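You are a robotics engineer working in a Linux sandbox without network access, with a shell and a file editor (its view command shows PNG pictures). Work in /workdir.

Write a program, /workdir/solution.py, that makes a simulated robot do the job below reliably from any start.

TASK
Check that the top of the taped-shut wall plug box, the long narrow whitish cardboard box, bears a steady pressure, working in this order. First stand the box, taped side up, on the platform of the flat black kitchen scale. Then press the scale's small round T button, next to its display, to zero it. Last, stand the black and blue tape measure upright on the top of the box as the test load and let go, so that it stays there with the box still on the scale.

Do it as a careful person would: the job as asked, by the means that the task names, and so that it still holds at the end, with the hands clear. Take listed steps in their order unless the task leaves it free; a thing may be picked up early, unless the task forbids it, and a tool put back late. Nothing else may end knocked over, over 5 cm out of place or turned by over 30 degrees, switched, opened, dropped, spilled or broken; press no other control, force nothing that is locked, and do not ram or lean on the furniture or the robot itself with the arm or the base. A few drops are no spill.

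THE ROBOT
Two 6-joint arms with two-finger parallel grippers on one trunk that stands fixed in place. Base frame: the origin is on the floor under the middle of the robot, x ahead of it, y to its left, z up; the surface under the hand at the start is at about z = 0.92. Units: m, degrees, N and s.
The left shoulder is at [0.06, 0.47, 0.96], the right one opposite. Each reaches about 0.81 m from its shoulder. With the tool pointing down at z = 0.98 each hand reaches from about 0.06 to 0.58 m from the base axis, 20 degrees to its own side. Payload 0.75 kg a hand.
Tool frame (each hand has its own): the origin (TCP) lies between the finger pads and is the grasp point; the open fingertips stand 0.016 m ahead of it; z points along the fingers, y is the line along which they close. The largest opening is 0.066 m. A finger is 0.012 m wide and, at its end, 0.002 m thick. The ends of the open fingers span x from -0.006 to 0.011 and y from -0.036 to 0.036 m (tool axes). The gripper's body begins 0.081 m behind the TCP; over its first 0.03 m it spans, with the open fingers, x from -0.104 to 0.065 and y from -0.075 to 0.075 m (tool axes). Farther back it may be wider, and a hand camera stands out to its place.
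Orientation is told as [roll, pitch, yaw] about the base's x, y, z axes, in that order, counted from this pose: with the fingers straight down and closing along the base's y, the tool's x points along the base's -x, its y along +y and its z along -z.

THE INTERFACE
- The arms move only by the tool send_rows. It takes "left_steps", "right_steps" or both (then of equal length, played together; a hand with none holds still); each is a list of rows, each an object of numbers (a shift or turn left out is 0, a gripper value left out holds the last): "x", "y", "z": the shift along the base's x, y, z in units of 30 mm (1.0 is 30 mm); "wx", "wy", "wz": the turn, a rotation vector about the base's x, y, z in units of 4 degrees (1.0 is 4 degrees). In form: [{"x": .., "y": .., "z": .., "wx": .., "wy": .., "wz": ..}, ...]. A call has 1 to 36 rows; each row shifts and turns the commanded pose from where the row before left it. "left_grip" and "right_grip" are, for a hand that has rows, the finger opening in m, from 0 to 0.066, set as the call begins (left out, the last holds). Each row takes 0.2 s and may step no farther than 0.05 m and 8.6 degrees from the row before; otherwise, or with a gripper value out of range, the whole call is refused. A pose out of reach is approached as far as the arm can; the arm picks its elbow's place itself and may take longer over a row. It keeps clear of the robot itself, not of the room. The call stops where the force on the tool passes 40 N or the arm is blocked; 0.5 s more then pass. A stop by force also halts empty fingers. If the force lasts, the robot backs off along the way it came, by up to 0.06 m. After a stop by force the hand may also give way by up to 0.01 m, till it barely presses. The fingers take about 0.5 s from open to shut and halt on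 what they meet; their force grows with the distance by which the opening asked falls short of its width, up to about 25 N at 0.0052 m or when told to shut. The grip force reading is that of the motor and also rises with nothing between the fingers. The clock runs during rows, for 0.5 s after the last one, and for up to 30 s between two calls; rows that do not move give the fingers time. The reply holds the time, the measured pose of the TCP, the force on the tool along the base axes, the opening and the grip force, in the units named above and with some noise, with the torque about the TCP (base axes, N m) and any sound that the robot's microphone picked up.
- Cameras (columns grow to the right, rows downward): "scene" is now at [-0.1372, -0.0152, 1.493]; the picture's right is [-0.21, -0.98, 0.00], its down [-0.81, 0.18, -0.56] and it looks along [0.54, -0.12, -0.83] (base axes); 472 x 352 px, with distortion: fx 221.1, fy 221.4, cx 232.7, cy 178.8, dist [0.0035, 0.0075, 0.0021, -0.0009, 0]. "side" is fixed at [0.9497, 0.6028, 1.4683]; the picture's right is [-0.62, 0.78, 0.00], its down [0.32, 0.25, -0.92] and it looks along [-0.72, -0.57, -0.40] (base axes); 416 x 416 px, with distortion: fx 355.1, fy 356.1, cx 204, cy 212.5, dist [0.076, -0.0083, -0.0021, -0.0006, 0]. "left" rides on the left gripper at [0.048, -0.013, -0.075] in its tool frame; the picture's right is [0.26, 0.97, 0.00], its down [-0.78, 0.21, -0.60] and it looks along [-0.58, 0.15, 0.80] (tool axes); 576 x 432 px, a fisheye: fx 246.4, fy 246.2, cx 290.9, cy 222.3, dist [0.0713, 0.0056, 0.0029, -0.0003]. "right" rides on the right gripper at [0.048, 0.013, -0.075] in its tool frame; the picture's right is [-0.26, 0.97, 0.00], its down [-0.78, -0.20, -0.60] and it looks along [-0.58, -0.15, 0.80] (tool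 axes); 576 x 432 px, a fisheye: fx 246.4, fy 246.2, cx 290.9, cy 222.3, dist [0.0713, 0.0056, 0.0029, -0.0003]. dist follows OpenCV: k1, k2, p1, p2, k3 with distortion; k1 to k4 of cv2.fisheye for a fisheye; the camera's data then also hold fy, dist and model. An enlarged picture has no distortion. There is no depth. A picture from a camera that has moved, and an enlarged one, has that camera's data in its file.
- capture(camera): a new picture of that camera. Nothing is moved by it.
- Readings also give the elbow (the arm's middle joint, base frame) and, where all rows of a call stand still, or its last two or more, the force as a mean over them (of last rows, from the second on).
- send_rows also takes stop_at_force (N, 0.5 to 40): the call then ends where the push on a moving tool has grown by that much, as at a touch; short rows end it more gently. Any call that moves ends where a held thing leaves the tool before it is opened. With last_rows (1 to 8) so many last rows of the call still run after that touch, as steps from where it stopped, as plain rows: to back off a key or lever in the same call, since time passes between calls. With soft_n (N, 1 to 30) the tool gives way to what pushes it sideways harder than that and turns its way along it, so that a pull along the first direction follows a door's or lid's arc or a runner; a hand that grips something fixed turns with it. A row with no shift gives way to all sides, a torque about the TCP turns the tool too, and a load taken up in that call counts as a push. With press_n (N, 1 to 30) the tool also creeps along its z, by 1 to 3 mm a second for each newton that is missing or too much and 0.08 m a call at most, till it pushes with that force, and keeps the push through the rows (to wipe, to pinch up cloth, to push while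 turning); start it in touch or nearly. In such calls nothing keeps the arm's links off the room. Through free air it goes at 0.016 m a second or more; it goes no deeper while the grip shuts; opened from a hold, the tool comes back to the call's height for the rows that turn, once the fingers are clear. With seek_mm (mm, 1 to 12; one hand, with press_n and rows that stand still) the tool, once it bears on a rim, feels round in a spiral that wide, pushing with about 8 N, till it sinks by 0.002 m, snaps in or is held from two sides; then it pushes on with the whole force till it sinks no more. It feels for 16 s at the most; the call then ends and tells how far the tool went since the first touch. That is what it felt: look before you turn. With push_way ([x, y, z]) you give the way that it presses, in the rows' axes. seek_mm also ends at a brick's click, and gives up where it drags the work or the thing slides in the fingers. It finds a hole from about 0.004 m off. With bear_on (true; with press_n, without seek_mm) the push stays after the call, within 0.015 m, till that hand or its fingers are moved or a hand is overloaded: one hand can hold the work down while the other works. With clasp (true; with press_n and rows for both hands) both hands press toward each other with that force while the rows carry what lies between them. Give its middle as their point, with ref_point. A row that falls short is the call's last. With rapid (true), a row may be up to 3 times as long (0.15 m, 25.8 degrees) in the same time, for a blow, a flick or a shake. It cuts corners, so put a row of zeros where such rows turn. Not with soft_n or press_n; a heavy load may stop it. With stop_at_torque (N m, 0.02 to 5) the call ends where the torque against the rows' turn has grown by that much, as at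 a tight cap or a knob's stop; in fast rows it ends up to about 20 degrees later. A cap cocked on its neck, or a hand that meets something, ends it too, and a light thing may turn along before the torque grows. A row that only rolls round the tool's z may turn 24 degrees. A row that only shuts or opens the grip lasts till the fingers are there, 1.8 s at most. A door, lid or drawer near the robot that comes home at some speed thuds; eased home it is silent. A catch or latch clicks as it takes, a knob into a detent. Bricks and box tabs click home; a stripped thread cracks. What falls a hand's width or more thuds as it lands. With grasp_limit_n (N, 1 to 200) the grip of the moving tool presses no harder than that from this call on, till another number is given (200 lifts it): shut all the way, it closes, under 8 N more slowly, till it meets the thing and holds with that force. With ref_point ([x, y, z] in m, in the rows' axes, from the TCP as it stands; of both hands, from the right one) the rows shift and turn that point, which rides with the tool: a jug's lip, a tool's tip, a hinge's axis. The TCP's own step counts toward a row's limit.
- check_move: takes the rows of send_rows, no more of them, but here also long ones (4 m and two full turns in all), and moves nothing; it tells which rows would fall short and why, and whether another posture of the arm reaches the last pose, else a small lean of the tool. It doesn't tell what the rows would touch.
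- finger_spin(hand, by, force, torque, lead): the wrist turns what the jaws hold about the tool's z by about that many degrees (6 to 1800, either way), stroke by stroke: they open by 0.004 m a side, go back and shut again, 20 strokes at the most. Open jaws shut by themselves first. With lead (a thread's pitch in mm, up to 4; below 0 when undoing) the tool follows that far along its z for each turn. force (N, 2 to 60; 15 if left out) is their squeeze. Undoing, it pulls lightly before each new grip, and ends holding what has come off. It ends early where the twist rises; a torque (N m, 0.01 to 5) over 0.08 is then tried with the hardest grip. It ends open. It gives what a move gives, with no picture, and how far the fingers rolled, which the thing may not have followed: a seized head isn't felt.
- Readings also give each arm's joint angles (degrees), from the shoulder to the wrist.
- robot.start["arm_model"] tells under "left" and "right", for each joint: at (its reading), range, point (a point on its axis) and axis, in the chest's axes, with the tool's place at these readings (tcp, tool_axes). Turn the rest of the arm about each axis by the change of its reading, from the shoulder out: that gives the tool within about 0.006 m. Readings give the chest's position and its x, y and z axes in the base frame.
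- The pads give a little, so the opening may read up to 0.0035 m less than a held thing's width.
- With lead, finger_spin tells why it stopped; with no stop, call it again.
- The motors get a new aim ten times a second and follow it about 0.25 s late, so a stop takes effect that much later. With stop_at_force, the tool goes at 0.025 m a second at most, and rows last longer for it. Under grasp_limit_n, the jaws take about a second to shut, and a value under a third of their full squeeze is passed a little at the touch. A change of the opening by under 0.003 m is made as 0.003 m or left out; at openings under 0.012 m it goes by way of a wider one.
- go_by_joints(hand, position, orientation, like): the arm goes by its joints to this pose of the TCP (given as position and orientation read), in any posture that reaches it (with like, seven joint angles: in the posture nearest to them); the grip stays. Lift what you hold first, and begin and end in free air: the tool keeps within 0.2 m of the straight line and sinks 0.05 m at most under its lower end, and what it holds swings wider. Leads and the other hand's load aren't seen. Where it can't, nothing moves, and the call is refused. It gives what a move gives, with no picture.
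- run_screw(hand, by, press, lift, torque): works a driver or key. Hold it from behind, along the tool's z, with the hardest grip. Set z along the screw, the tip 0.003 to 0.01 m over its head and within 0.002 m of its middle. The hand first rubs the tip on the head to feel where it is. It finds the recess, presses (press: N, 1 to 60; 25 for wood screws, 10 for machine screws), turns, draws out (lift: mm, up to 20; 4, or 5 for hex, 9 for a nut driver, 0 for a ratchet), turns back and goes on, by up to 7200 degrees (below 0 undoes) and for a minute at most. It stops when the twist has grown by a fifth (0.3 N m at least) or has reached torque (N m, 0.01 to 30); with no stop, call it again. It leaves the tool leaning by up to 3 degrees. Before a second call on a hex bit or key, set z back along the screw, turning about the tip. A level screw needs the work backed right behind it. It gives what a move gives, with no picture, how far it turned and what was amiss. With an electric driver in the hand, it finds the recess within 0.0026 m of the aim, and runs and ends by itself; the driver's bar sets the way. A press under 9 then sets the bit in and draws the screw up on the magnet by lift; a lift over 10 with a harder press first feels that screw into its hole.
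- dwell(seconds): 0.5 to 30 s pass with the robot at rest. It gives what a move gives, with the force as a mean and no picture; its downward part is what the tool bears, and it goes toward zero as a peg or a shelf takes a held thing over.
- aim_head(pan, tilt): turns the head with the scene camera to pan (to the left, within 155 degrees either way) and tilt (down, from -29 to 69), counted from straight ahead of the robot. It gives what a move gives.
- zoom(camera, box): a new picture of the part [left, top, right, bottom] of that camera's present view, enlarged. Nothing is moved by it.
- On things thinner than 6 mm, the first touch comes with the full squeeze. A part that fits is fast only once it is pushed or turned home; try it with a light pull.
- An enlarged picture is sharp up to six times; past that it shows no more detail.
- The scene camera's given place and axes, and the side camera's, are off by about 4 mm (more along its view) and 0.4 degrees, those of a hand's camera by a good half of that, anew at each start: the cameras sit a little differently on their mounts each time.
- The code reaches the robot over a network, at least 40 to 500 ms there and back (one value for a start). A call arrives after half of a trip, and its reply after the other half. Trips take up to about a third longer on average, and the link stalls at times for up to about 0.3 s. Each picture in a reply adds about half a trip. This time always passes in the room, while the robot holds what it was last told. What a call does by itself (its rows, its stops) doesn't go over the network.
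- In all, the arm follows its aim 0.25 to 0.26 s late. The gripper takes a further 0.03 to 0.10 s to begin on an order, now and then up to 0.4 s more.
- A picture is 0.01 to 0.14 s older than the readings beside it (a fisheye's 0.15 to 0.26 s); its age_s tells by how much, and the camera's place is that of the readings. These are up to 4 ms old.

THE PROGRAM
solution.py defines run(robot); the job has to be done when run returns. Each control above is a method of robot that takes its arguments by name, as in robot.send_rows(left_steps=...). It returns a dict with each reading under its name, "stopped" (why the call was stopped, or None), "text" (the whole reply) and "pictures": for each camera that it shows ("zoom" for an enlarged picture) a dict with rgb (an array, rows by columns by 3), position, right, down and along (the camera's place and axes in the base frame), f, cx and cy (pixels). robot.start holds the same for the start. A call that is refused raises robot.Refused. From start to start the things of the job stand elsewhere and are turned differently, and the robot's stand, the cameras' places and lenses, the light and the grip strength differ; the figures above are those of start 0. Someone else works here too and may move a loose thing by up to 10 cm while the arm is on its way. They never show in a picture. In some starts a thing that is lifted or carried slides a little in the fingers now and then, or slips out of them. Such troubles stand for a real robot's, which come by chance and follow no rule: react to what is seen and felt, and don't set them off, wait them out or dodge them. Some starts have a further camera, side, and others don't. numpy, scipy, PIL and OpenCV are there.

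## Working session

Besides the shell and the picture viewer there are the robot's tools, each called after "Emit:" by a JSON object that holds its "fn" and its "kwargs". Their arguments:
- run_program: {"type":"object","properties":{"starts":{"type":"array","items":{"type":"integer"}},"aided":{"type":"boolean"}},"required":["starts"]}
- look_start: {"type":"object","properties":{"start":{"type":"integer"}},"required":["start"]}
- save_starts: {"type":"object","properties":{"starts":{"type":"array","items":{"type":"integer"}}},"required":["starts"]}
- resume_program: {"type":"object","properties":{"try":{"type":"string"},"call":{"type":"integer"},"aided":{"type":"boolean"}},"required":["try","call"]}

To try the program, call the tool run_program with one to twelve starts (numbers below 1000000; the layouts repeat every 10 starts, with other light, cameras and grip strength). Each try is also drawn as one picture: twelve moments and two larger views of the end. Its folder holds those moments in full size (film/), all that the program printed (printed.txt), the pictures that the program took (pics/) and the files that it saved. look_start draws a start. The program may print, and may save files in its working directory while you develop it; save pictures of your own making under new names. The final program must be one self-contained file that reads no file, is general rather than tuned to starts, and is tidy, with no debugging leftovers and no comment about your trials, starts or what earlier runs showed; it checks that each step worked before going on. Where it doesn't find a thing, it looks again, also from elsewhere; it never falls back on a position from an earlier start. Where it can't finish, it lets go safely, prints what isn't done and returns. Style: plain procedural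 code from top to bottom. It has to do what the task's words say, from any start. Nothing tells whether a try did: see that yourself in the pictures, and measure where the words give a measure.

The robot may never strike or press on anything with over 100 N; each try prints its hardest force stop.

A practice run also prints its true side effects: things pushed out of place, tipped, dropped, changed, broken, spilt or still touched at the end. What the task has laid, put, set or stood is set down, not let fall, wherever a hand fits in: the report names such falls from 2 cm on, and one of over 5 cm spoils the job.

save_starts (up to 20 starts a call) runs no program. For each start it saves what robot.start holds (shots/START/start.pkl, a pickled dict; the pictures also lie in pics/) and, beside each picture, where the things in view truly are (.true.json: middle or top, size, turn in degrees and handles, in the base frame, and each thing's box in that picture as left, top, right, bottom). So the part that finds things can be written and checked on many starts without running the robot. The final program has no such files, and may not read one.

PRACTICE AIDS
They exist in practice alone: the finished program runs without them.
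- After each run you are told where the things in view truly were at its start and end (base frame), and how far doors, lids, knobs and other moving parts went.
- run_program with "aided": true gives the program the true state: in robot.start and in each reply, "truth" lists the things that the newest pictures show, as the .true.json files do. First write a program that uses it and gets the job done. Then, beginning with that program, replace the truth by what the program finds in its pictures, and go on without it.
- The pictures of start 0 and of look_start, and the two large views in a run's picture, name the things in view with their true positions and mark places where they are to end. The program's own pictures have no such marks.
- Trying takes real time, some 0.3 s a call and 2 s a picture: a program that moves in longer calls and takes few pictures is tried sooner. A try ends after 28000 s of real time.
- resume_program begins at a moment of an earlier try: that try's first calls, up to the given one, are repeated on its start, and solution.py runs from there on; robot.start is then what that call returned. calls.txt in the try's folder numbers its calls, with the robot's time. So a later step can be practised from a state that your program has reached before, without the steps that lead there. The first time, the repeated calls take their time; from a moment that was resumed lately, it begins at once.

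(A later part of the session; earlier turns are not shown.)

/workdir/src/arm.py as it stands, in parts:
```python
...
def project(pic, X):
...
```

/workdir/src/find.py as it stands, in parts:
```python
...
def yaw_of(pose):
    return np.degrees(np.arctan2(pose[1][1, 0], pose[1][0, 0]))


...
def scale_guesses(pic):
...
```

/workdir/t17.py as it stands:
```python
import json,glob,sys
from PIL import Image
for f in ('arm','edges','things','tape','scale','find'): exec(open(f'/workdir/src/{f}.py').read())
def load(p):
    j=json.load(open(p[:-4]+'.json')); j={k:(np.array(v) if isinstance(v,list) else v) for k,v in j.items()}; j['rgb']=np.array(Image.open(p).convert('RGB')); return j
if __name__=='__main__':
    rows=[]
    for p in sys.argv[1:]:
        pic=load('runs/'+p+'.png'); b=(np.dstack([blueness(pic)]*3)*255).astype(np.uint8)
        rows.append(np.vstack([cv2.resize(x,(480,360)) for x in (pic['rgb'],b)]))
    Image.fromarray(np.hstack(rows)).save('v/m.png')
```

Emit:
{"fn": "run_program", "kwargs": {"starts": [100,410,411,412,413,414,415,416,417,418,419,420], "aided": true}}

```text
start 100: the program ran to its end; ended at 219 s after 140 calls; force stops 0; side effects: none; picture: runs/016_start100/film.png
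truly, at the start (base frame, m): wall plug box middle [0.335, 0.104, 0.965], turned 167.0 degrees; kitchen scale pan top [0.548, -0.1, 0.938], turned -90.0 degrees; kitchen scale tare button middle [0.444, -0.155, 0.939], slid to -0.0 (shut 0.0, open 0.002); tape measure middle [0.3, -0.288, 0.953], turned 4.0 degrees; kitchen scale middle [0.53, -0.1, 0.929], turned -90.0 degrees; left batten screw middle [0.576, 0.39, 0.975], slid to 0.0 (shut 0.0, open 0.022); screw batten middle [0.58, 0.28, 0.942], turned -88.0 degrees; driver bit middle [0.715, 0.51, 1.134], turned to 0.0 degrees (shut 0.0, open 360.0); dented board middle [0.59, -0.42, 0.929], turned -89.0 degrees
truly, at the end (base frame, m): wall plug box middle [0.538, -0.092, 0.983], turned 130.0 degrees; kitchen scale pan top [0.548, -0.1, 0.938], turned -90.0 degrees; kitchen scale tare button middle [0.444, -0.155, 0.939], slid to -0.0 (shut 0.0, open 0.002); tape measure middle [0.534, -0.093, 1.061], turned 42.0 degrees; left batten screw middle [0.576, 0.39, 0.975], slid to 0.0 (shut 0.0, open 0.022); sanding block middle [0.55, -0.67, 0.936], turned -5.0 degrees; dented board middle [0.59, -0.42, 0.929], turned -89.0 degrees
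truly, parts that move: kitchen scale tare button slides from 0 (shut) to 2 (open) mm: -0 at the start, -0 to 2 on the way, -0 at the end; left batten screw slides from 0 (shut) to 22 (open) mm: 0 at the start, 0 to 0 on the way, 0 at the end; driver bit turns from 0 (shut) to 360 (open) degrees: 0 at the start, 0 to 0 on the way, 0 at the end; right batten screw slides from 0 (shut) to 22 (open) mm: 0 at the start, 0 to 0 on the way, 0 at the end; middle batten screw slides from 0 (shut) to 22 (open) mm: 22 at the start, 22 to 22 on the way, 22 at the end
Done: the tape measure stands on the box on the zeroed scale.

start 410: the program ran to its end; ended at 231 s after 137 calls; force stops 0; side effects: none; picture: runs/016_start410/film.png
truly, at the start (base frame, m): wall plug box middle [0.335, 0.104, 0.965], turned 167.0 degrees; kitchen scale pan top [0.548, -0.1, 0.938], turned -90.0 degrees; kitchen scale tare button middle [0.444, -0.155, 0.939], slid to -0.0 (shut 0.0, open 0.002); tape measure middle [0.3, -0.288, 0.953], turned 4.0 degrees; left batten screw middle [0.576, 0.39, 0.975], slid to 0.0 (shut 0.0, open 0.022); kitchen scale middle [0.53, -0.1, 0.929], turned -90.0 degrees; screw batten middle [0.58, 0.28, 0.942], turned -88.0 degrees; driver bit middle [0.715, 0.51, 1.134], turned to 0.0 degrees (shut 0.0, open 360.0)
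truly, at the end (base frame, m): wall plug box middle [0.537, -0.092, 0.983], turned 130.0 degrees; kitchen scale pan top [0.548, -0.1, 0.938], turned -90.0 degrees; kitchen scale tare button middle [0.444, -0.155, 0.939], slid to -0.0 (shut 0.0, open 0.002); tape measure middle [0.539, -0.089, 1.061], turned 41.0 degrees; left batten screw middle [0.576, 0.39, 0.975], slid to 0.0 (shut 0.0, open 0.022); sanding block middle [0.55, -0.67, 0.936], turned -5.0 degrees; dented board middle [0.59, -0.42, 0.929], turned -89.0 degrees
truly, parts that move: kitchen scale tare button slides from 0 (shut) to 2 (open) mm: -0 at the start, -0 to 2 on the way, -0 at the end; left batten screw slides from 0 (shut) to 22 (open) mm: 0 at the start, 0 to 0 on the way, 0 at the end; driver bit turns from 0 (shut) to 360 (open) degrees: 0 at the start, 0 to 0 on the way, 0 at the end; right batten screw slides from 0 (shut) to 22 (open) mm: 0 at the start, 0 to 0 on the way, 0 at the end; middle batten screw slides from 0 (shut) to 22 (open) mm: 22 at the start, 22 to 22 on the way, 22 at the end
Done: the tape measure stands on the box on the zeroed scale.

start 411: the program ran to its end; ended at 224 s after 148 calls; force stops 0; side effects: none; picture: runs/016_start411/film.png
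truly, at the start (base frame, m): wall plug box middle [0.379, 0.318, 0.965], turned -15.0 degrees; kitchen scale pan top [0.548, 0.0, 0.938], turned -90.0 degrees; kitchen scale tare button middle [0.444, -0.055, 0.939], slid to -0.0 (shut 0.0, open 0.002); tape measure middle [0.419, -0.259, 0.953], turned 104.0 degrees; right batten screw middle [0.584, 0.27, 0.975], slid to 0.0 (shut 0.0, open 0.022); kitchen scale middle [0.53, 0.0, 0.929], turned -90.0 degrees; middle batten screw middle [0.58, 0.38, 0.953], slid to 0.022 (shut 0.0, open 0.022); screw batten middle [0.58, 0.38, 0.942], turned -88.0 degrees; left batten screw middle [0.576, 0.49, 0.975], slid to 0.0 (shut 0.0, open 0.022)
truly, at the end (base frame, m): wall plug box middle [0.539, 0.008, 0.983], turned -48.0 degrees; kitchen scale pan top [0.548, 0.0, 0.938], turned -90.0 degrees; kitchen scale tare button middle [0.444, -0.055, 0.939], slid to -0.0 (shut 0.0, open 0.002); tape measure middle [0.541, 0.008, 1.061], turned 41.0 degrees; left batten screw middle [0.576, 0.49, 0.975], slid to 0.0 (shut 0.0, open 0.022); sanding block middle [0.55, -0.57, 0.936], turned -5.0 degrees; middle batten screw middle [0.58, 0.38, 0.953], slid to 0.022 (shut 0.0, open 0.022); screw batten middle [0.58, 0.38, 0.942], turned -88.0 degrees; microwave power dial middle [0.576, -0.841, 1.114], turned to 180.0 degrees (shut 0.0, open 180.0)
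truly, parts that move: kitchen scale tare button slides from 0 (shut) to 2 (open) mm: -0 at the start, -0 to 2 on the way, -0 at the end; right batten screw slides from 0 (shut) to 22 (open) mm: 0 at the start, 0 to 0 on the way, 0 at the end; middle batten screw slides from 0 (shut) to 22 (open) mm: 22 at the start, 22 to 22 on the way, 22 at the end; left batten screw slides from 0 (shut) to 22 (open) mm: 0 at the start, 0 to 0 on the way, 0 at the end; microwave power dial turns from 0 (shut) to 180 (open) degrees: 180 at the start, 180 to 180 on the way, 180 at the end
Done: the tape measure stands on the box on the zeroed scale.

start 412: the program ran to its end; ended at 244 s after 141 calls; force stops 0; side effects: none; picture: runs/016_start412/film.png
truly, at the start (base frame, m): wall plug box middle [0.324, 0.254, 0.965], turned 26.0 degrees; kitchen scale pan top [0.548, 0.0, 0.938], turned -90.0 degrees; kitchen scale tare button middle [0.444, -0.055, 0.939], slid to -0.0 (shut 0.0, open 0.002); tape measure middle [0.352, -0.126, 0.953], turned 39.0 degrees; kitchen scale middle [0.53, 0.0, 0.929], turned -90.0 degrees; right batten screw middle [0.584, 0.27, 0.975], slid to 0.0 (shut 0.0, open 0.022); middle batten screw middle [0.58, 0.38, 0.953], slid to 0.022 (shut 0.0, open 0.022); screw batten middle [0.58, 0.38, 0.942], turned -88.0 degrees
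truly, at the end (base frame, m): wall plug box middle [0.542, 0.007, 0.983], turned -62.0 degrees; kitchen scale pan top [0.548, 0.0, 0.938], turned -90.0 degrees; kitchen scale tare button middle [0.444, -0.055, 0.939], slid to -0.0 (shut 0.0, open 0.002); tape measure middle [0.539, 0.004, 1.061], turned 39.0 degrees; sanding block middle [0.55, -0.57, 0.936], turned -5.0 degrees; middle batten screw middle [0.58, 0.38, 0.953], slid to 0.022 (shut 0.0, open 0.022); screw batten middle [0.58, 0.38, 0.942], turned -88.0 degrees; microwave power dial middle [0.576, -0.841, 1.114], turned to 180.0 degrees (shut 0.0, open 180.0)
truly, parts that move: kitchen scale tare button slides from 0 (shut) to 2 (open) mm: -0 at the start, -0 to 2 on the way, -0 at the end; right batten screw slides from 0 (shut) to 22 (open) mm: 0 at the start, 0 to 0 on the way, 0 at the end; middle batten screw slides from 0 (shut) to 22 (open) mm: 22 at the start, 22 to 22 on the way, 22 at the end; microwave power dial turns from 0 (shut) to 180 (open) degrees: 180 at the start, 180 to 180 on the way, 180 at the end; left batten screw slides from 0 (shut) to 22 (open) mm: 0 at the start, 0 to 0 on the way, 0 at the end
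Done: the tape measure stands on the box on the zeroed scale.

start 413: the program ran to its end; ended at 351 s after 170 calls; force stops 0; side effects: none; picture: runs/016_start413/film.png
truly, at the start (base frame, m): wall plug box middle [0.449, 0.148, 0.965], turned -6.0 degrees; kitchen scale pan top [0.548, 0.0, 0.938], turned -90.0 degrees; kitchen scale tare button middle [0.444, -0.055, 0.939], slid to -0.0 (shut 0.0, open 0.002); tape measure middle [0.325, -0.235, 0.953], turned -38.0 degrees; kitchen scale middle [0.53, 0.0, 0.929], turned -90.0 degrees; right batten screw middle [0.584, 0.27, 0.975], slid to 0.0 (shut 0.0, open 0.022)
truly, at the end (base frame, m): wall plug box middle [0.542, 0.006, 0.983], turned -51.0 degrees; kitchen scale pan top [0.548, 0.0, 0.938], turned -90.0 degrees; kitchen scale tare button middle [0.444, -0.055, 0.939], slid to -0.0 (shut 0.0, open 0.002); tape measure middle [0.542, 0.004, 1.061], turned 39.0 degrees; left batten screw middle [0.576, 0.49, 0.975], slid to 0.0 (shut 0.0, open 0.022); sanding block middle [0.55, -0.57, 0.936], turned -5.0 degrees; middle batten screw middle [0.58, 0.38, 0.953], slid to 0.022 (shut 0.0, open 0.022); screw batten middle [0.58, 0.38, 0.942], turned -88.0 degrees; microwave power dial middle [0.576, -0.841, 1.114], turned to 180.0 degrees (shut 0.0, open 180.0)
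truly, parts that move: kitchen scale tare button slides from 0 (shut) to 2 (open) mm: -0 at the start, -0 to 2 on the way, -0 at the end; right batten screw slides from 0 (shut) to 22 (open) mm: 0 at the start, 0 to 0 on the way, 0 at the end; left batten screw slides from 0 (shut) to 22 (open) mm: 0 at the start, 0 to 0 on the way, 0 at the end; microwave power dial turns from 0 (shut) to 180 (open) degrees: 180 at the start, 180 to 180 on the way, 180 at the end; middle batten screw slides from 0 (shut) to 22 (open) mm: 22 at the start, 22 to 22 on the way, 22 at the end
Done: the tape measure stands on the box on the zeroed scale.

start 414: the program ran to its end; ended at 278 s after 177 calls; force stops 0; side effects: none; picture: runs/016_start414/film.png
truly, at the start (base frame, m): wall plug box middle [0.301, 0.195, 0.965], turned -56.0 degrees; kitchen scale pan top [0.548, 0.0, 0.938], turned -90.0 degrees; kitchen scale tare button middle [0.444, -0.055, 0.939], slid to -0.0 (shut 0.0, open 0.002); tape measure middle [0.307, -0.214, 0.953], turned 178.0 degrees; kitchen scale middle [0.53, 0.0, 0.929], turned -90.0 degrees; right batten screw middle [0.584, 0.27, 0.975], slid to 0.0 (shut 0.0, open 0.022); screw batten middle [0.58, 0.38, 0.942], turned -88.0 degrees
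truly, at the end (base frame, m): wall plug box middle [0.541, 0.006, 0.983], turned -51.0 degrees; kitchen scale pan top [0.548, 0.0, 0.938], turned -90.0 degrees; kitchen scale tare button middle [0.444, -0.055, 0.939], slid to -0.0 (shut 0.0, open 0.002); tape measure middle [0.547, 0.008, 1.061], turned -138.0 degrees; sanding block middle [0.55, -0.57, 0.936], turned -5.0 degrees; screw batten middle [0.58, 0.38, 0.942], turned -88.0 degrees; microwave power dial middle [0.577, -0.84, 1.114], turned to 180.0 degrees (shut 0.0, open 180.0)
truly, parts that move: kitchen scale tare button slides from 0 (shut) to 2 (open) mm: -0 at the start, -0 to 2 on the way, -0 at the end; right batten screw slides from 0 (shut) to 22 (open) mm: 0 at the start, 0 to 0 on the way, 0 at the end; microwave power dial turns from 0 (shut) to 180 (open) degrees: 180 at the start, 180 to 180 on the way, 180 at the end; left batten screw slides from 0 (shut) to 22 (open) mm: 0 at the start, 0 to 0 on the way, 0 at the end
Done: the tape measure stands on the box on the zeroed scale.

start 415: the program ran to its end; ended at 301 s after 191 calls; force stops 0; side effects: none; picture: runs/016_start415/film.png
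truly, at the start (base frame, m): wall plug box middle [0.295, 0.211, 0.965], turned -118.0 degrees; kitchen scale pan top [0.548, 0.1, 0.938], turned -90.0 degrees; kitchen scale tare button middle [0.444, 0.045, 0.939], slid to -0.0 (shut 0.0, open 0.002); tape measure middle [0.332, -0.11, 0.953], turned 178.0 degrees; sanding block middle [0.55, -0.47, 0.936], turned -5.0 degrees; kitchen scale middle [0.53, 0.1, 0.929], turned -90.0 degrees; microwave power dial middle [0.577, -0.74, 1.114], turned to 180.0 degrees (shut 0.0, open 180.0); microwave timer dial middle [0.577, -0.74, 1.017], turned to -0.0 degrees (shut 0.0, open 300.0); decorator sponge middle [0.65, -0.55, 0.94]; dented board middle [0.59, -0.22, 0.929], turned -89.0 degrees
truly, at the end (base frame, m): wall plug box middle [0.534, 0.104, 0.983], turned -51.0 degrees; kitchen scale pan top [0.548, 0.1, 0.938], turned -90.0 degrees; kitchen scale tare button middle [0.444, 0.045, 0.939], slid to -0.0 (shut 0.0, open 0.002); tape measure middle [0.534, 0.106, 1.061], turned 140.0 degrees; sanding block middle [0.55, -0.47, 0.936], turned -5.0 degrees; microwave power dial middle [0.577, -0.74, 1.114], turned to 180.0 degrees (shut 0.0, open 180.0); screw batten middle [0.58, 0.48, 0.942], turned -88.0 degrees; microwave timer dial middle [0.577, -0.74, 1.017], turned to -0.0 degrees (shut 0.0, open 300.0)
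truly, parts that move: kitchen scale tare button slides from 0 (shut) to 2 (open) mm: -0 at the start, -0 to 2 on the way, -0 at the end; microwave power dial turns from 0 (shut) to 180 (open) degrees: 180 at the start, 180 to 180 on the way, 180 at the end; microwave timer dial turns from 0 (shut) to 300 (open) degrees: -0 at the start, -0 to -0 on the way, -0 at the end; right batten screw slides from 0 (shut) to 22 (open) mm: 0 at the start, 0 to 0 on the way, 0 at the end; middle batten screw slides from 0 (shut) to 22 (open) mm: 22 at the start, 22 to 22 on the way, 22 at the end; left batten screw slides from 0 (shut) to 22 (open) mm: 0 at the start, 0 to 0 on the way, 0 at the end
Done: the tape measure stands on the box on the zeroed scale.

start 416: the program ran to its end; ended at 366 s after 189 calls; force stops 0; side effects: none; picture: runs/016_start416/film.png
truly, at the start (base frame, m): wall plug box middle [0.496, 0.339, 0.965], turned -96.0 degrees; kitchen scale pan top [0.598, 0.05, 0.938], turned -90.0 degrees; kitchen scale tare button middle [0.494, -0.005, 0.939], slid to -0.0 (shut 0.0, open 0.002); tape measure middle [0.415, -0.211, 0.953], turned -7.0 degrees; sanding block middle [0.6, -0.52, 0.936], turned -5.0 degrees; kitchen scale middle [0.58, 0.05, 0.929], turned -90.0 degrees; right batten screw middle [0.634, 0.32, 0.975], slid to 0.0 (shut 0.0, open 0.022)
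truly, at the end (base frame, m): wall plug box middle [0.591, 0.056, 0.983], turned -49.0 degrees; kitchen scale pan top [0.598, 0.05, 0.938], turned -90.0 degrees; kitchen scale tare button middle [0.494, -0.005, 0.939], slid to -0.0 (shut 0.0, open 0.002); tape measure middle [0.594, 0.059, 1.061], turned -40.0 degrees; sanding block middle [0.6, -0.52, 0.936], turned -5.0 degrees; screw batten middle [0.63, 0.43, 0.942], turned -88.0 degrees
truly, parts that move: kitchen scale tare button slides from 0 (shut) to 2 (open) mm: -0 at the start, -0 to 2 on the way, -0 at the end; right batten screw slides from 0 (shut) to 22 (open) mm: 0 at the start, 0 to 0 on the way, 0 at the end; left batten screw slides from 0 (shut) to 22 (open) mm: 0 at the start, 0 to 0 on the way, 0 at the end; middle batten screw slides from 0 (shut) to 22 (open) mm: 22 at the start, 22 to 22 on the way, 22 at the end; driver bit turns from 0 (shut) to 360 (open) degrees: 0 at the start, 0 to 0 on the way, 0 at the end; cordless screwdriver trigger slides from 0 (shut) to 8 (open) mm: -0 at the start, -0 to -0 on the way, -0 at the end; driver direction switch turns from -10 (shut) to 10 (open) degrees: -10 at the start, -10 to -10 on the way, -10 at the end; microwave power dial turns from 0 (shut) to 180 (open) degrees: 180 at the start, 180 to 180 on the way, 180 at the end
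Done: the tape measure stands on the box on the zeroed scale.

start 417: the program ran to its end; ended at 222 s after 143 calls; force stops 0; side effects: none; picture: runs/016_start417/film.png
truly, at the start (base frame, m): wall plug box middle [0.333, 0.248, 0.965], turned 109.0 degrees; kitchen scale pan top [0.548, 0.0, 0.938], turned -90.0 degrees; kitchen scale tare button middle [0.444, -0.055, 0.939], slid to -0.0 (shut 0.0, open 0.002); tape measure middle [0.434, -0.291, 0.953], turned -55.0 degrees; kitchen scale middle [0.53, 0.0, 0.929], turned -90.0 degrees; right batten screw middle [0.584, 0.27, 0.975], slid to 0.0 (shut 0.0, open 0.022)
truly, at the end (base frame, m): wall plug box middle [0.54, 0.008, 0.983], turned 129.0 degrees; kitchen scale pan top [0.548, 0.0, 0.938], turned -90.0 degrees; kitchen scale tare button middle [0.444, -0.055, 0.939], slid to -0.0 (shut 0.0, open 0.002); tape measure middle [0.54, 0.007, 1.061], turned 37.0 degrees; sanding block middle [0.55, -0.57, 0.936], turned -5.0 degrees; middle batten screw middle [0.58, 0.38, 0.953], slid to 0.022 (shut 0.0, open 0.022); screw batten middle [0.58, 0.38, 0.942], turned -88.0 degrees; microwave power dial middle [0.576, -0.841, 1.114], turned to 180.0 degrees (shut 0.0, open 180.0); dented board middle [0.59, -0.32, 0.929], turned -89.0 degrees
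truly, parts that move: kitchen scale tare button slides from 0 (shut) to 2 (open) mm: -0 at the start, -0 to 2 on the way, -0 at the end; right batten screw slides from 0 (shut) to 22 (open) mm: 0 at the start, 0 to 0 on the way, 0 at the end; middle batten screw slides from 0 (shut) to 22 (open) mm: 22 at the start, 22 to 22 on the way, 22 at the end; microwave power dial turns from 0 (shut) to 180 (open) degrees: 180 at the start, 180 to 180 on the way, 180 at the end; left batten screw slides from 0 (shut) to 22 (open) mm: 0 at the start, 0 to 0 on the way, 0 at the end
Done: the tape measure stands on the box on the zeroed scale.

start 418: the program ran to its end; ended at 291 s after 171 calls; force stops 0; side effects: tape measure tipped; tape measure was dropped, not set down; picture: runs/016_start418/film.png
truly, at the start (base frame, m): wall plug box middle [0.377, 0.143, 0.965], turned -178.0 degrees; kitchen scale pan top [0.548, -0.1, 0.938], turned -90.0 degrees; kitchen scale tare button middle [0.444, -0.155, 0.939], slid to -0.0 (shut 0.0, open 0.002); tape measure middle [0.439, -0.293, 0.953], turned -122.0 degrees; kitchen scale middle [0.53, -0.1, 0.929], turned -90.0 degrees; right batten screw middle [0.584, 0.17, 0.975], slid to 0.0 (shut 0.0, open 0.022); screw batten middle [0.58, 0.28, 0.942], turned -88.0 degrees
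truly, at the end (base frame, m): wall plug box middle [0.539, -0.094, 0.983], turned 130.0 degrees; kitchen scale pan top [0.548, -0.1, 0.938], turned -90.0 degrees; kitchen scale tare button middle [0.444, -0.155, 0.939], slid to -0.0 (shut 0.0, open 0.002); tape measure middle [0.391, -0.192, 0.945], turned -158.0 degrees; left batten screw middle [0.576, 0.39, 0.975], slid to 0.0 (shut 0.0, open 0.022); sanding block middle [0.55, -0.67, 0.936], turned -5.0 degrees; dented board middle [0.59, -0.42, 0.929], turned -89.0 degrees; driver bit middle [0.715, 0.51, 1.134], turned to 0.0 degrees (shut 0.0, open 360.0)
truly, parts that move: kitchen scale tare button slides from 0 (shut) to 2 (open) mm: -0 at the start, -0 to 2 on the way, -0 at the end; right batten screw slides from 0 (shut) to 22 (open) mm: 0 at the start, 0 to 0 on the way, 0 at the end; driver bit turns from 0 (shut) to 360 (open) degrees: 0 at the start, 0 to 0 on the way, 0 at the end; left batten screw slides from 0 (shut) to 22 (open) mm: 0 at the start, 0 to 0 on the way, 0 at the end; middle batten screw slides from 0 (shut) to 22 (open) mm: 22 at the start, 22 to 22 on the way, 22 at the end
Not done: standing the tape measure on the box; the box or the tape measure wasn't found standing.

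start 419: the program crashed; ended at 199 s after 141 calls; force stops 0; side effects: none; picture: runs/016_start419/film.png
truly, at the start (base frame, m): wall plug box middle [0.303, 0.226, 0.965], turned -109.0 degrees; kitchen scale pan top [0.548, 0.0, 0.938], turned -90.0 degrees; kitchen scale tare button middle [0.444, -0.055, 0.939], slid to -0.0 (shut 0.0, open 0.002); tape measure middle [0.358, -0.282, 0.953], turned -40.0 degrees; kitchen scale middle [0.53, 0.0, 0.929], turned -90.0 degrees; right batten screw middle [0.584, 0.27, 0.975], slid to 0.0 (shut 0.0, open 0.022)
truly, at the end (base frame, m): wall plug box middle [0.513, 0.011, 0.983], turned -84.0 degrees; kitchen scale pan top [0.548, 0.0, 0.938], turned -90.0 degrees; kitchen scale tare button middle [0.444, -0.055, 0.939], slid to -0.0 (shut 0.0, open 0.002); tape measure middle [0.358, -0.282, 0.953], turned -40.0 degrees; kitchen scale middle [0.53, 0.0, 0.929], turned -90.0 degrees; dented board middle [0.59, -0.32, 0.929], turned -89.0 degrees; marked offcut middle [0.72, -0.15, 0.931], turned -2.0 degrees; masking tape roll middle [0.81, -0.21, 0.938], turned -90.0 degrees; paint brush middle [0.759, 0.061, 0.927], turned -86.0 degrees; filling spatula middle [0.76, -0.403, 0.93], turned -87.0 degrees; screw batten middle [0.58, 0.38, 0.942], turned -88.0 degrees; right batten screw middle [0.584, 0.27, 0.975], slid to 0.0 (shut 0.0, open 0.022); sanding block middle [0.55, -0.57, 0.936], turned -5.0 degrees
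truly, parts that move: kitchen scale tare button slides from 0 (shut) to 2 (open) mm: -0 at the start, -0 to -0 on the way, -0 at the end; right batten screw slides from 0 (shut) to 22 (open) mm: 0 at the start, 0 to 0 on the way, 0 at the end; microwave power dial turns from 0 (shut) to 180 (open) degrees: 180 at the start, 180 to 180 on the way, 180 at the end; middle batten screw slides from 0 (shut) to 22 (open) mm: 22 at the start, 22 to 22 on the way, 22 at the end; driver bit turns from 0 (shut) to 360 (open) degrees: 0 at the start, 0 to 0 on the way, 0 at the end; cordless screwdriver trigger slides from 0 (shut) to 8 (open) mm: -0 at the start, -0 to -0 on the way, -0 at the end
rk(robot)
  File "solution.py", line 999, in work
    presses += press_button(robot, scale, box, 0.016 + 0.008 * min(presses, 4))
               ~~~~~~~~~~~~^^^^^^^^^^^^^^^^^^^^^^^^^^^^^^^^^^^^^^^^^^^^^^^^^^^^
  File "solution.py", line 961, in press_button
    withdraw(robot, hand)
    ~~~~~~~~^^^^^^^^^^^^^
  File "solution.py", line 789, in withdraw
    park(robot, hand)
    ~~~~^^^^^^^^^^^^^
  File "solution.py", line 148, in park
    play(robot, hand, swing(hand, state[hand], rest), **{hand + "_grip": 0.066})
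    ~~~~^^^^^^^^^^^^^^^^^^^^^^^^^^^^^^^^^^^^^^^^^^^^^^^^^^^^^^^^^^^^^^^^^^^^^^^^
  File "solution.py", line 84, in play
    state["reply"] = robot.send_rows(**{hand + "_steps": rows}, **options)
                     ~~~~~~~~~~~~~~~^^^^^^^^^^^^^^^^^^^^^^^^^^^^^^^^^^^^^^
  File "solution.py", line 1048, in call
    out = getattr(s.r, name)(**k); state['n'] = state.get('n', 0) + 1
    return self._answer()
           ~~~~~~~~~~~~^^
Refused: row 1 steps farther than a row can; nothing moved

During handling of the above exception, another exception occurred:

Traceback (most recent call last):
  File "solution.py", line 1062, in run
    try: _run(Spy(robot))
         ~~~~^^^^^^^^^^^^
  File "solution.py", line 1026, in run
    withdraw(robot, hand)
    ~~~~~~~~^^^^^^^^^^^^^
  File "solution.py", line 789, in withdraw
    park(robot, hand)
    ~~~~^^^^^^^^^^^^^
  File "solution.py", line 148, in park
    play(robot, hand, swing(hand, state[hand], rest), **{hand + "_grip": 0.066})
    ~~~~^^^^^^^^^^^^^^^^^^^^^^^^^^^^^^^^^^^^^^^^^^^^^^^^^^^^^^^^^^^^^^^^^^^^^^^^
  File "solution.py", line 84, in play
    state["reply"] = robot.send_rows(**{hand + "_steps": rows}, **options)
                     ~~~~~~~~~~~~~~~^^^^^^^^^^^^^^^^^^^^^^^^^^^^^^^^^^^^^^
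  File "solution.py", line 1048, in call
    out = getattr(s.r, name)(**k); state['n'] = state.get('n', 0) + 1
Refused: row 1 steps farther than a row can; nothing moved

start 420: the program ran to its end; ended at 210 s after 138 calls; force stops 0; side effects: none; picture: runs/016_start420/film.png
truly, at the start (base frame, m): wall plug box middle [0.335, 0.104, 0.965], turned 167.0 degrees; kitchen scale pan top [0.548, -0.1, 0.938], turned -90.0 degrees; kitchen scale tare button middle [0.444, -0.155, 0.939], slid to -0.0 (shut 0.0, open 0.002); tape measure middle [0.3, -0.288, 0.953], turned 4.0 degrees; kitchen scale middle [0.53, -0.1, 0.929], turned -90.0 degrees; right batten screw middle [0.584, 0.17, 0.975], slid to 0.0 (shut 0.0, open 0.022); middle batten screw middle [0.58, 0.28, 0.953], slid to 0.022 (shut 0.0, open 0.022); screw batten middle [0.58, 0.28, 0.942], turned -88.0 degrees; dented board middle [0.59, -0.42, 0.929], turned -89.0 degrees
truly, at the end (base frame, m): wall plug box middle [0.538, -0.091, 0.983], turned 130.0 degrees; kitchen scale pan top [0.548, -0.1, 0.938], turned -90.0 degrees; kitchen scale tare button middle [0.444, -0.155, 0.939], slid to -0.0 (shut 0.0, open 0.002); tape measure middle [0.537, -0.092, 1.061], turned 41.0 degrees; left batten screw middle [0.576, 0.39, 0.975], slid to 0.0 (shut 0.0, open 0.022); sanding block middle [0.55, -0.67, 0.936], turned -5.0 degrees; dented board middle [0.59, -0.42, 0.929], turned -89.0 degrees
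truly, parts that move: kitchen scale tare button slides from 0 (shut) to 2 (open) mm: -0 at the start, -0 to 2 on the way, -0 at the end; right batten screw slides from 0 (shut) to 22 (open) mm: 0 at the start, 0 to 0 on the way, 0 at the end; middle batten screw slides from 0 (shut) to 22 (open) mm: 22 at the start, 22 to 22 on the way, 22 at the end; driver bit turns from 0 (shut) to 360 (open) degrees: 0 at the start, 0 to 0 on the way, 0 at the end; left batten screw slides from 0 (shut) to 22 (open) mm: 0 at the start, 0 to 0 on the way, 0 at the end
Done: the tape measure stands on the box on the zeroed scale.
```

```bash
cd /workdir && python3 odd.py '016_*' 5 | cut -c1-170; echo; grep -v -E "\] (in|off) " runs/016_start418/log.txt | sed 's/, / /g; s/\b0\././g' | awk '/plan tape/{f=1} f' | cut -c1-170 | head -12; echo; grep -v -E "\] (in|down) " runs/016_start419/log.txt | sed 's/, / /g; s/\b0\././g' | cut -c1-170 | tail -42
```

```text
== 016_start100 |zBl|lP|zTr|l scale=0.97 box=0.88 tape=0.96 fing=0.77 hbox=0.88 held=0.78 hscale=0.81 htape=0.83
== 016_start410 |zBl|lP|zTr|l scale=0.93 box=0.89 tape=0.96 fing=0.73 hbox=0.85 held=0.82 hscale=0.77 htape=0.93
== 016_start411 |zBl|lP|zTr|l scale=0.97 box=0.90 tape=0.97 fing=0.78 hbox=0.94 held=0.91 hscale=0.88 htape=0.92
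== 016_start412 |zBl|lP|zTr|l scale=0.99 box=0.91 tape=0.97 fing=0.76 hbox=0.92 held=0.90 hscale=0.92 htape=0.93
== 016_start413 |zBl|zBl|lP|zTr|l scale=1.00 box=0.07 tape=0.96 fing=0.79 hbox=0.41 held=0.85 hscale=0.93 htape=0.96
    20 hand sees box <[.456 .1503 .9652] [-.5 1.7 175.9]> .4133 T[.542 .138 .965] yaw -6.0 tilt 0 z [.92 1.01]
    26 box <[.5453 -.0247 .9806] [-.1 .0 128.7]> .075
    26 box <[.5541 .0663 1.0097] [-17.6 -18.1 128.9]> .25
== 016_start414 |zBl|zBl|lP|zTr|l scale=1.00 box=0.03 tape=0.99 fing=0.80 hbox=0.96 held=0.89 hscale=0.91 htape=0.96
    31 STOP stopped in row 5 (left hand): the held thing left the tool; the c
    31 carried <[.3219 .2158 1.0297] [-178.8 37.5 127.8]> .0136 T[.303 .197 .965] yaw -57.0 tilt 0 z [.92 1.01]
    37 box <[.5592 .024 .9914] [.0 .0 130.1]> .03333
    37 box <[.5593 .0121 1.0008] [2.2 3.2 132.3]> .05833
== 016_start415 |zBl|lP|zTr|zTl|l scale=0.85 box=0.87 tape=0.98 fing=0.79 hbox=0.92 held=0.90 hscale=1.00 htape=0.84
== 016_start416 |zBl|lP|zTr|zTl|l scale=0.83 box=0.80 tape=0.97 fing=0.79 hbox=0.88 held=0.92 hscale=0.97 htape=0.93
    43 held <[.4697 .1948 1.0055] [-.6 -10.7 130.8]> [1.0] T[.466 .188 1.002] yaw -48.0 tilt 11 z [.938 1.066]
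== 016_start417 |zBl|lP|zTr|l scale=1.00 box=0.92 tape=0.97 fing=0.75 hbox=0.96 held=0.96 hscale=1.00 htape=0.97
== 016_start418 |zBl|lP|zTr|l scale=0.95 box=0.97 tape=0.20 fing=0.73 hbox=0.88 held=0.74 hscale=0.85 htape=0.94
    9 tape <[.4246 -.2909 .9664] [-.5 -.3 53.7]> .656
    31 held <[.3736 .1414 .9936] [-.2 -.0 5.0]> [.74 .7 .67 .6] T[.376 .142 .996] yaw -175.0 tilt 1 z [.949 1.042]
    34 held <[.3785 .064 1.0141] [-2.5 8.8 -50.2]> [1.0] T[.382 .066 1.014] yaw 131.0 tilt 10 z [.952 1.076]
    38 held <[.402 .0336 1.0267] [-2.8 10.0 -50.8]> [.99] T[.405 .036 1.027] yaw 130.0 tilt 11 z [.963 1.091]
    41 held <[.437 .002 1.0276] [-2.7 10.3 -50.9]> [.98] T[.44 .005 1.028] yaw 130.0 tilt 11 z [.964 1.092]
== 016_start419 |NBl|NP scale=0.08 box=0.96 tape=0.97 fing=0.79 hbox=0.97 held=0.82 panel=0.31 hscale=0.00
    5 scale <[.5318 .0045 .9386] [-.0 -1.3 -179.9]> .7009
    49 scale <[.5327 -.0165 .9384] [-.1 -.2 -14.0]> .1368
    50 scale <[.449 .1099 .9385] [.2 .0 95.3]> .3077
    51 scale <[.3609 .0043 .9378] [-.0 -.0 -179.6]> .3419
    60 scale <[.5323 .0046 .9389] [-.2 .2 -.1]> .7094
== 016_start420 |zBl|lP|zTr|l scale=0.88 box=0.88 tape=0.96 fing=0.77 hbox=0.89 held=0.79 hscale=0.86 htape=0.96

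[105 152.6] plan tape right <[.004 -.0 .01] [180.0 45.0 -.0]> <[.5349 -.0981 1.0615] [.0 .0 -150.0]>
[109 165.0] fingers right [.2 -3.4 .8] .7477
[109 165.0] hand sees tape <[.4428 -.2874 .9502] [-2.1 .9 -122.8]> .9403 TRUE [.439 -.293 .953] yaw -122.0 tilt 1 z [.92 .987]
[112 170.4] fingers right [.2 -3.4 .8] .7477
[112 170.4] hand sees tape <[.4412 -.2888 .9526] [-2.4 1.3 -121.6]> .9397 TRUE [.439 -.293 .953] yaw -122.0 tilt 1 z [.92 .987]
[115 175.3] fingers right [.2 -3.4 .8] .7477
[115 175.3] hand sees tape <[.4402 -.29 .9544] [-2.4 1.9 -121.3]> .9452 TRUE [.439 -.293 .953] yaw -122.0 tilt 1 z [.92 .987]
[122 184.8] grip .032 21.7 <[.0034 -.0 .0091] [176.4 46.8 -2.5]> TRUE [.437 -.292 .953] yaw -121.0 tilt 0 z [.92 .987]
[124 187.9] carried <[.4392 -.2929 1.0044] [176.6 47.0 -123.8]> .0316 TRUE [.437 -.292 .956] yaw -120.0 tilt 1 z [.922 .99]
[125 191.6] STOP stopped in row 12 (right hand): the held thing left the tool; the commanded pose is now the measured one
[125 191.6] carried <[.4032 -.2127 1.0947] [179.6 46.8 -144.9]> 0 TRUE [.391 -.192 .945] yaw -158.0 tilt 90 z [.92 .97]
[128 199.9] left TRUE [.391 -.192 .945] yaw -158.0 tilt 90 z [.92 .97]

[55 82.6] carried <[.5153 .1276 1.033] [-178.7 50.0 95.7]> .0588 TRUE [.518 .097 1.01] yaw -85.0 tilt 1 z [.964 1.057]
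[56 82.6] held <[.5167 .1008 1.0146] [-.6 -.9 95.6]> [.82] TRUE [.518 .097 1.01] yaw -85.0 tilt 1 z [.964 1.057]
[60 85.5] scale <[.5323 .0046 .9389] [-.2 .2 -.1]> .7094
[61 89.9] carried <[.5151 .0845 1.0308] [-178.8 50.2 95.5]> .0588 TRUE [.518 .054 1.008] yaw -85.0 tilt 1 z [.962 1.054]
[62 89.9] held <[.5176 .0591 1.0124] [-.8 -.9 95.4]> [.95] TRUE [.518 .054 1.008] yaw -85.0 tilt 1 z [.962 1.054]
[65 89.9] scale <[.5337 .0045 .9373] [-.2 .3 -.2]> .641
[66 95.7] carried <[.5114 .0438 1.0313] [-179.0 50.1 95.9]> .0588 TRUE [.514 .013 1.009] yaw -84.0 tilt 1 z [.963 1.055]
[67 95.7] held <[.5146 .0185 1.0121] [-.9 -.9 95.7]> [.97] TRUE [.514 .013 1.009] yaw -84.0 tilt 1 z [.963 1.055]
[70 95.7] scale <[.535 .0049 .9366] [-.0 .0 .0]> .453
[71 95.7] scale <[.4314 .0725 .938] [-.1 .0 94.6]> .2222
[72 95.7] scale <[.5298 .047 .937] [.1 -.0 26.9]> .1026
[75 104.3] scale <[.5331 .0162 .9362] [-.1 .3 8.4]> .1368
[76 104.3] scale <[.4326 .0711 .9372] [-.0 .0 94.8]> .2393
[77 104.3] scale <[.5237 -.0316 .9339] [-.1 .2 -25.5]> .1026
[80 111.5] scale <[.5389 .0072 .9357] [.3 .1 .7]> .4615
[81 111.5] scale <[.4387 .0733 .9359] [.2 .0 94.6]> .2222
[82 111.5] scale <[.3646 .0067 .9374] [.1 -.1 179.5]> .3333
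[85 117.5] scale <[.5266 .0459 .9365] [.1 -.0 28.3]> .1111
[86 117.5] scale <[.5482 .0071 .9376] [.1 .2 94.3]> .1453
[87 117.5] scale <[.4317 .0723 .935] [-.1 -.1 94.8]> .3162
[88 123.2] carried <[.5115 .0435 1.0155] [-179.1 49.8 95.7]> .0588 TRUE [.514 .013 .993] yaw -84.0 tilt 1 z [.946 1.04]
[89 123.2] held <[.5135 .0184 .9954] [-2.2 -1.4 95.6]> [.98] TRUE [.514 .013 .992] yaw -84.0 tilt 1 z [.945 1.039]
[99 140.6] left TRUE [.513 .011 .983] yaw -84.0 tilt 0 z [.938 1.028]
[103 142.5] scale <[.3605 .0021 .9384] [-.2 -.1 -178.2]> .3419
[104 142.5] scale <[.5272 -.0111 .9429] [.0 .0 -10.5]> .1538
[105 142.5] scale <[.6509 .041 .9379] [.9 -.2 -83.9]> .3333
[108 149.1] scale <[.3623 .0036 .9359] [-.0 -.1 179.9]> .3333
[109 149.1] scale <[.5303 -.0133 .9406] [.0 -.1 -11.0]> .1538
[110 149.1] scale <[.4033 .0616 .9377] [.0 -.0 106.7]> .07692
[113 154.9] scale <[.3642 .005 .9378] [-.1 -.1 -179.4]> .3248
[114 154.9] scale <[.5359 -.0087 .9393] [-.0 -.2 -9.4]> .1709
[115 154.9] scale <[.5376 .0066 .9371] [.1 -.0 .4]> .3675
[118 161.5] scale <[.3593 .0063 .938] [.1 .1 179.2]> .3248
[119 161.5] scale <[.5336 .0051 .9365] [.0 .2 .1]> .359
[120 161.5] scale <[.5302 -.0112 .9393] [-.0 -.1 -10.9]> .1624
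[121 161.5] panel <[.5638 .0066 .942] [.1 .1 -175.0]> .3108
[124 169.4] box <[.5133 .016 .9861] [-.5 .1 95.3]> 1
[126 169.4] tape <[.3606 -.2809 .9559] [.3 -.0 -39.8]> .967
[127 169.4] ROUND None TRUE [.513 .011 .983] yaw -84.0 tilt 0 z [.938 1.028] TRUE [.358 -.282 .953] yaw -40.0 tilt 1 z [.92 .987]
[127 169.4] button hold <[-.0846 -.0548 .0221] [-180.0 15.0 -160.0]>
[132 184.6] fingers right [.9 -2.7 2.2] .7928
[132 184.6] hand sees scale <[.5318 .0045 .938] [.0 .0 -179.9]> 0 TRUE button [.444 -.055 .939] now -.0
```

```bash
cd /workdir && ls runs/016_start419/pics | grep png | head -9 | tr '\n' ' '; ls runs/016_start418/pics | grep png | tail -42 | head -14 | tr '\n' ' '; python3 - <<'EOF'
import pickle
L=pickle.load(open('/workdir/runs/016_start418/calls.pkl','rb'))
for l in L[-45:]:
    t=[t for t in l[3].get('truth') or [] if t['name']=='tape measure']
    if t: print(l[0],t[0]); break
EOF
python3 - <<'EOF'
from t17 import *
pic=load(sorted(glob.glob('runs/016_start419/pics/*_scene.png'))[1])
for g in scale_guesses(pic): print(g[0].round(3),round(yaw_of(g)))
z=sorted(glob.glob('runs/016_start419/pics/*_zoom.png'))[0]
zs=sorted(glob.glob('runs/016_start418/pics/*_zoom.png'))
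best=max(zs[-36:],key=lambda p:-np.linalg.norm(project(load(p),np.array([.391,-.192,.945]))-[load(p)['cx'],load(p)['cy']]))
print(z,best)
Image.fromarray(np.hstack([cv2.resize(x,(600,448)) for x in (pic['rgb'],load(z)['rgb'],load(best)['rgb'])])).save('v/m.png')
EOF
```

```text
000_left.png 000_right.png 000_scene.png 000_side.png 005_scene.png 006_zoom.png 007_scene.png 008_zoom.png 009_scene.png 132_right.png 136_right.png 152_zoom.png 153_scene.png 154_zoom.png 155_scene.png 156_zoom.png 157_zoom.png 158_zoom.png 159_zoom.png 160_zoom.png 162_zoom.png 163_zoom.png 164_zoom.png 127 {'name': 'tape measure', 'centre': [0.391, -0.192, 0.945], 'size': [0.072, 0.032, 0.067], 'yaw': -158.0, 'tilt': 90, 'foot_top_z': [0.92, 0.97]}
[0.542 0.008 0.938] 180
[ 0.714 -0.004  0.938] -5
[ 0.519 -0.034  0.938] -35
runs/016_start419/pics/006_zoom.png runs/016_start418/pics/179_zoom.png
```

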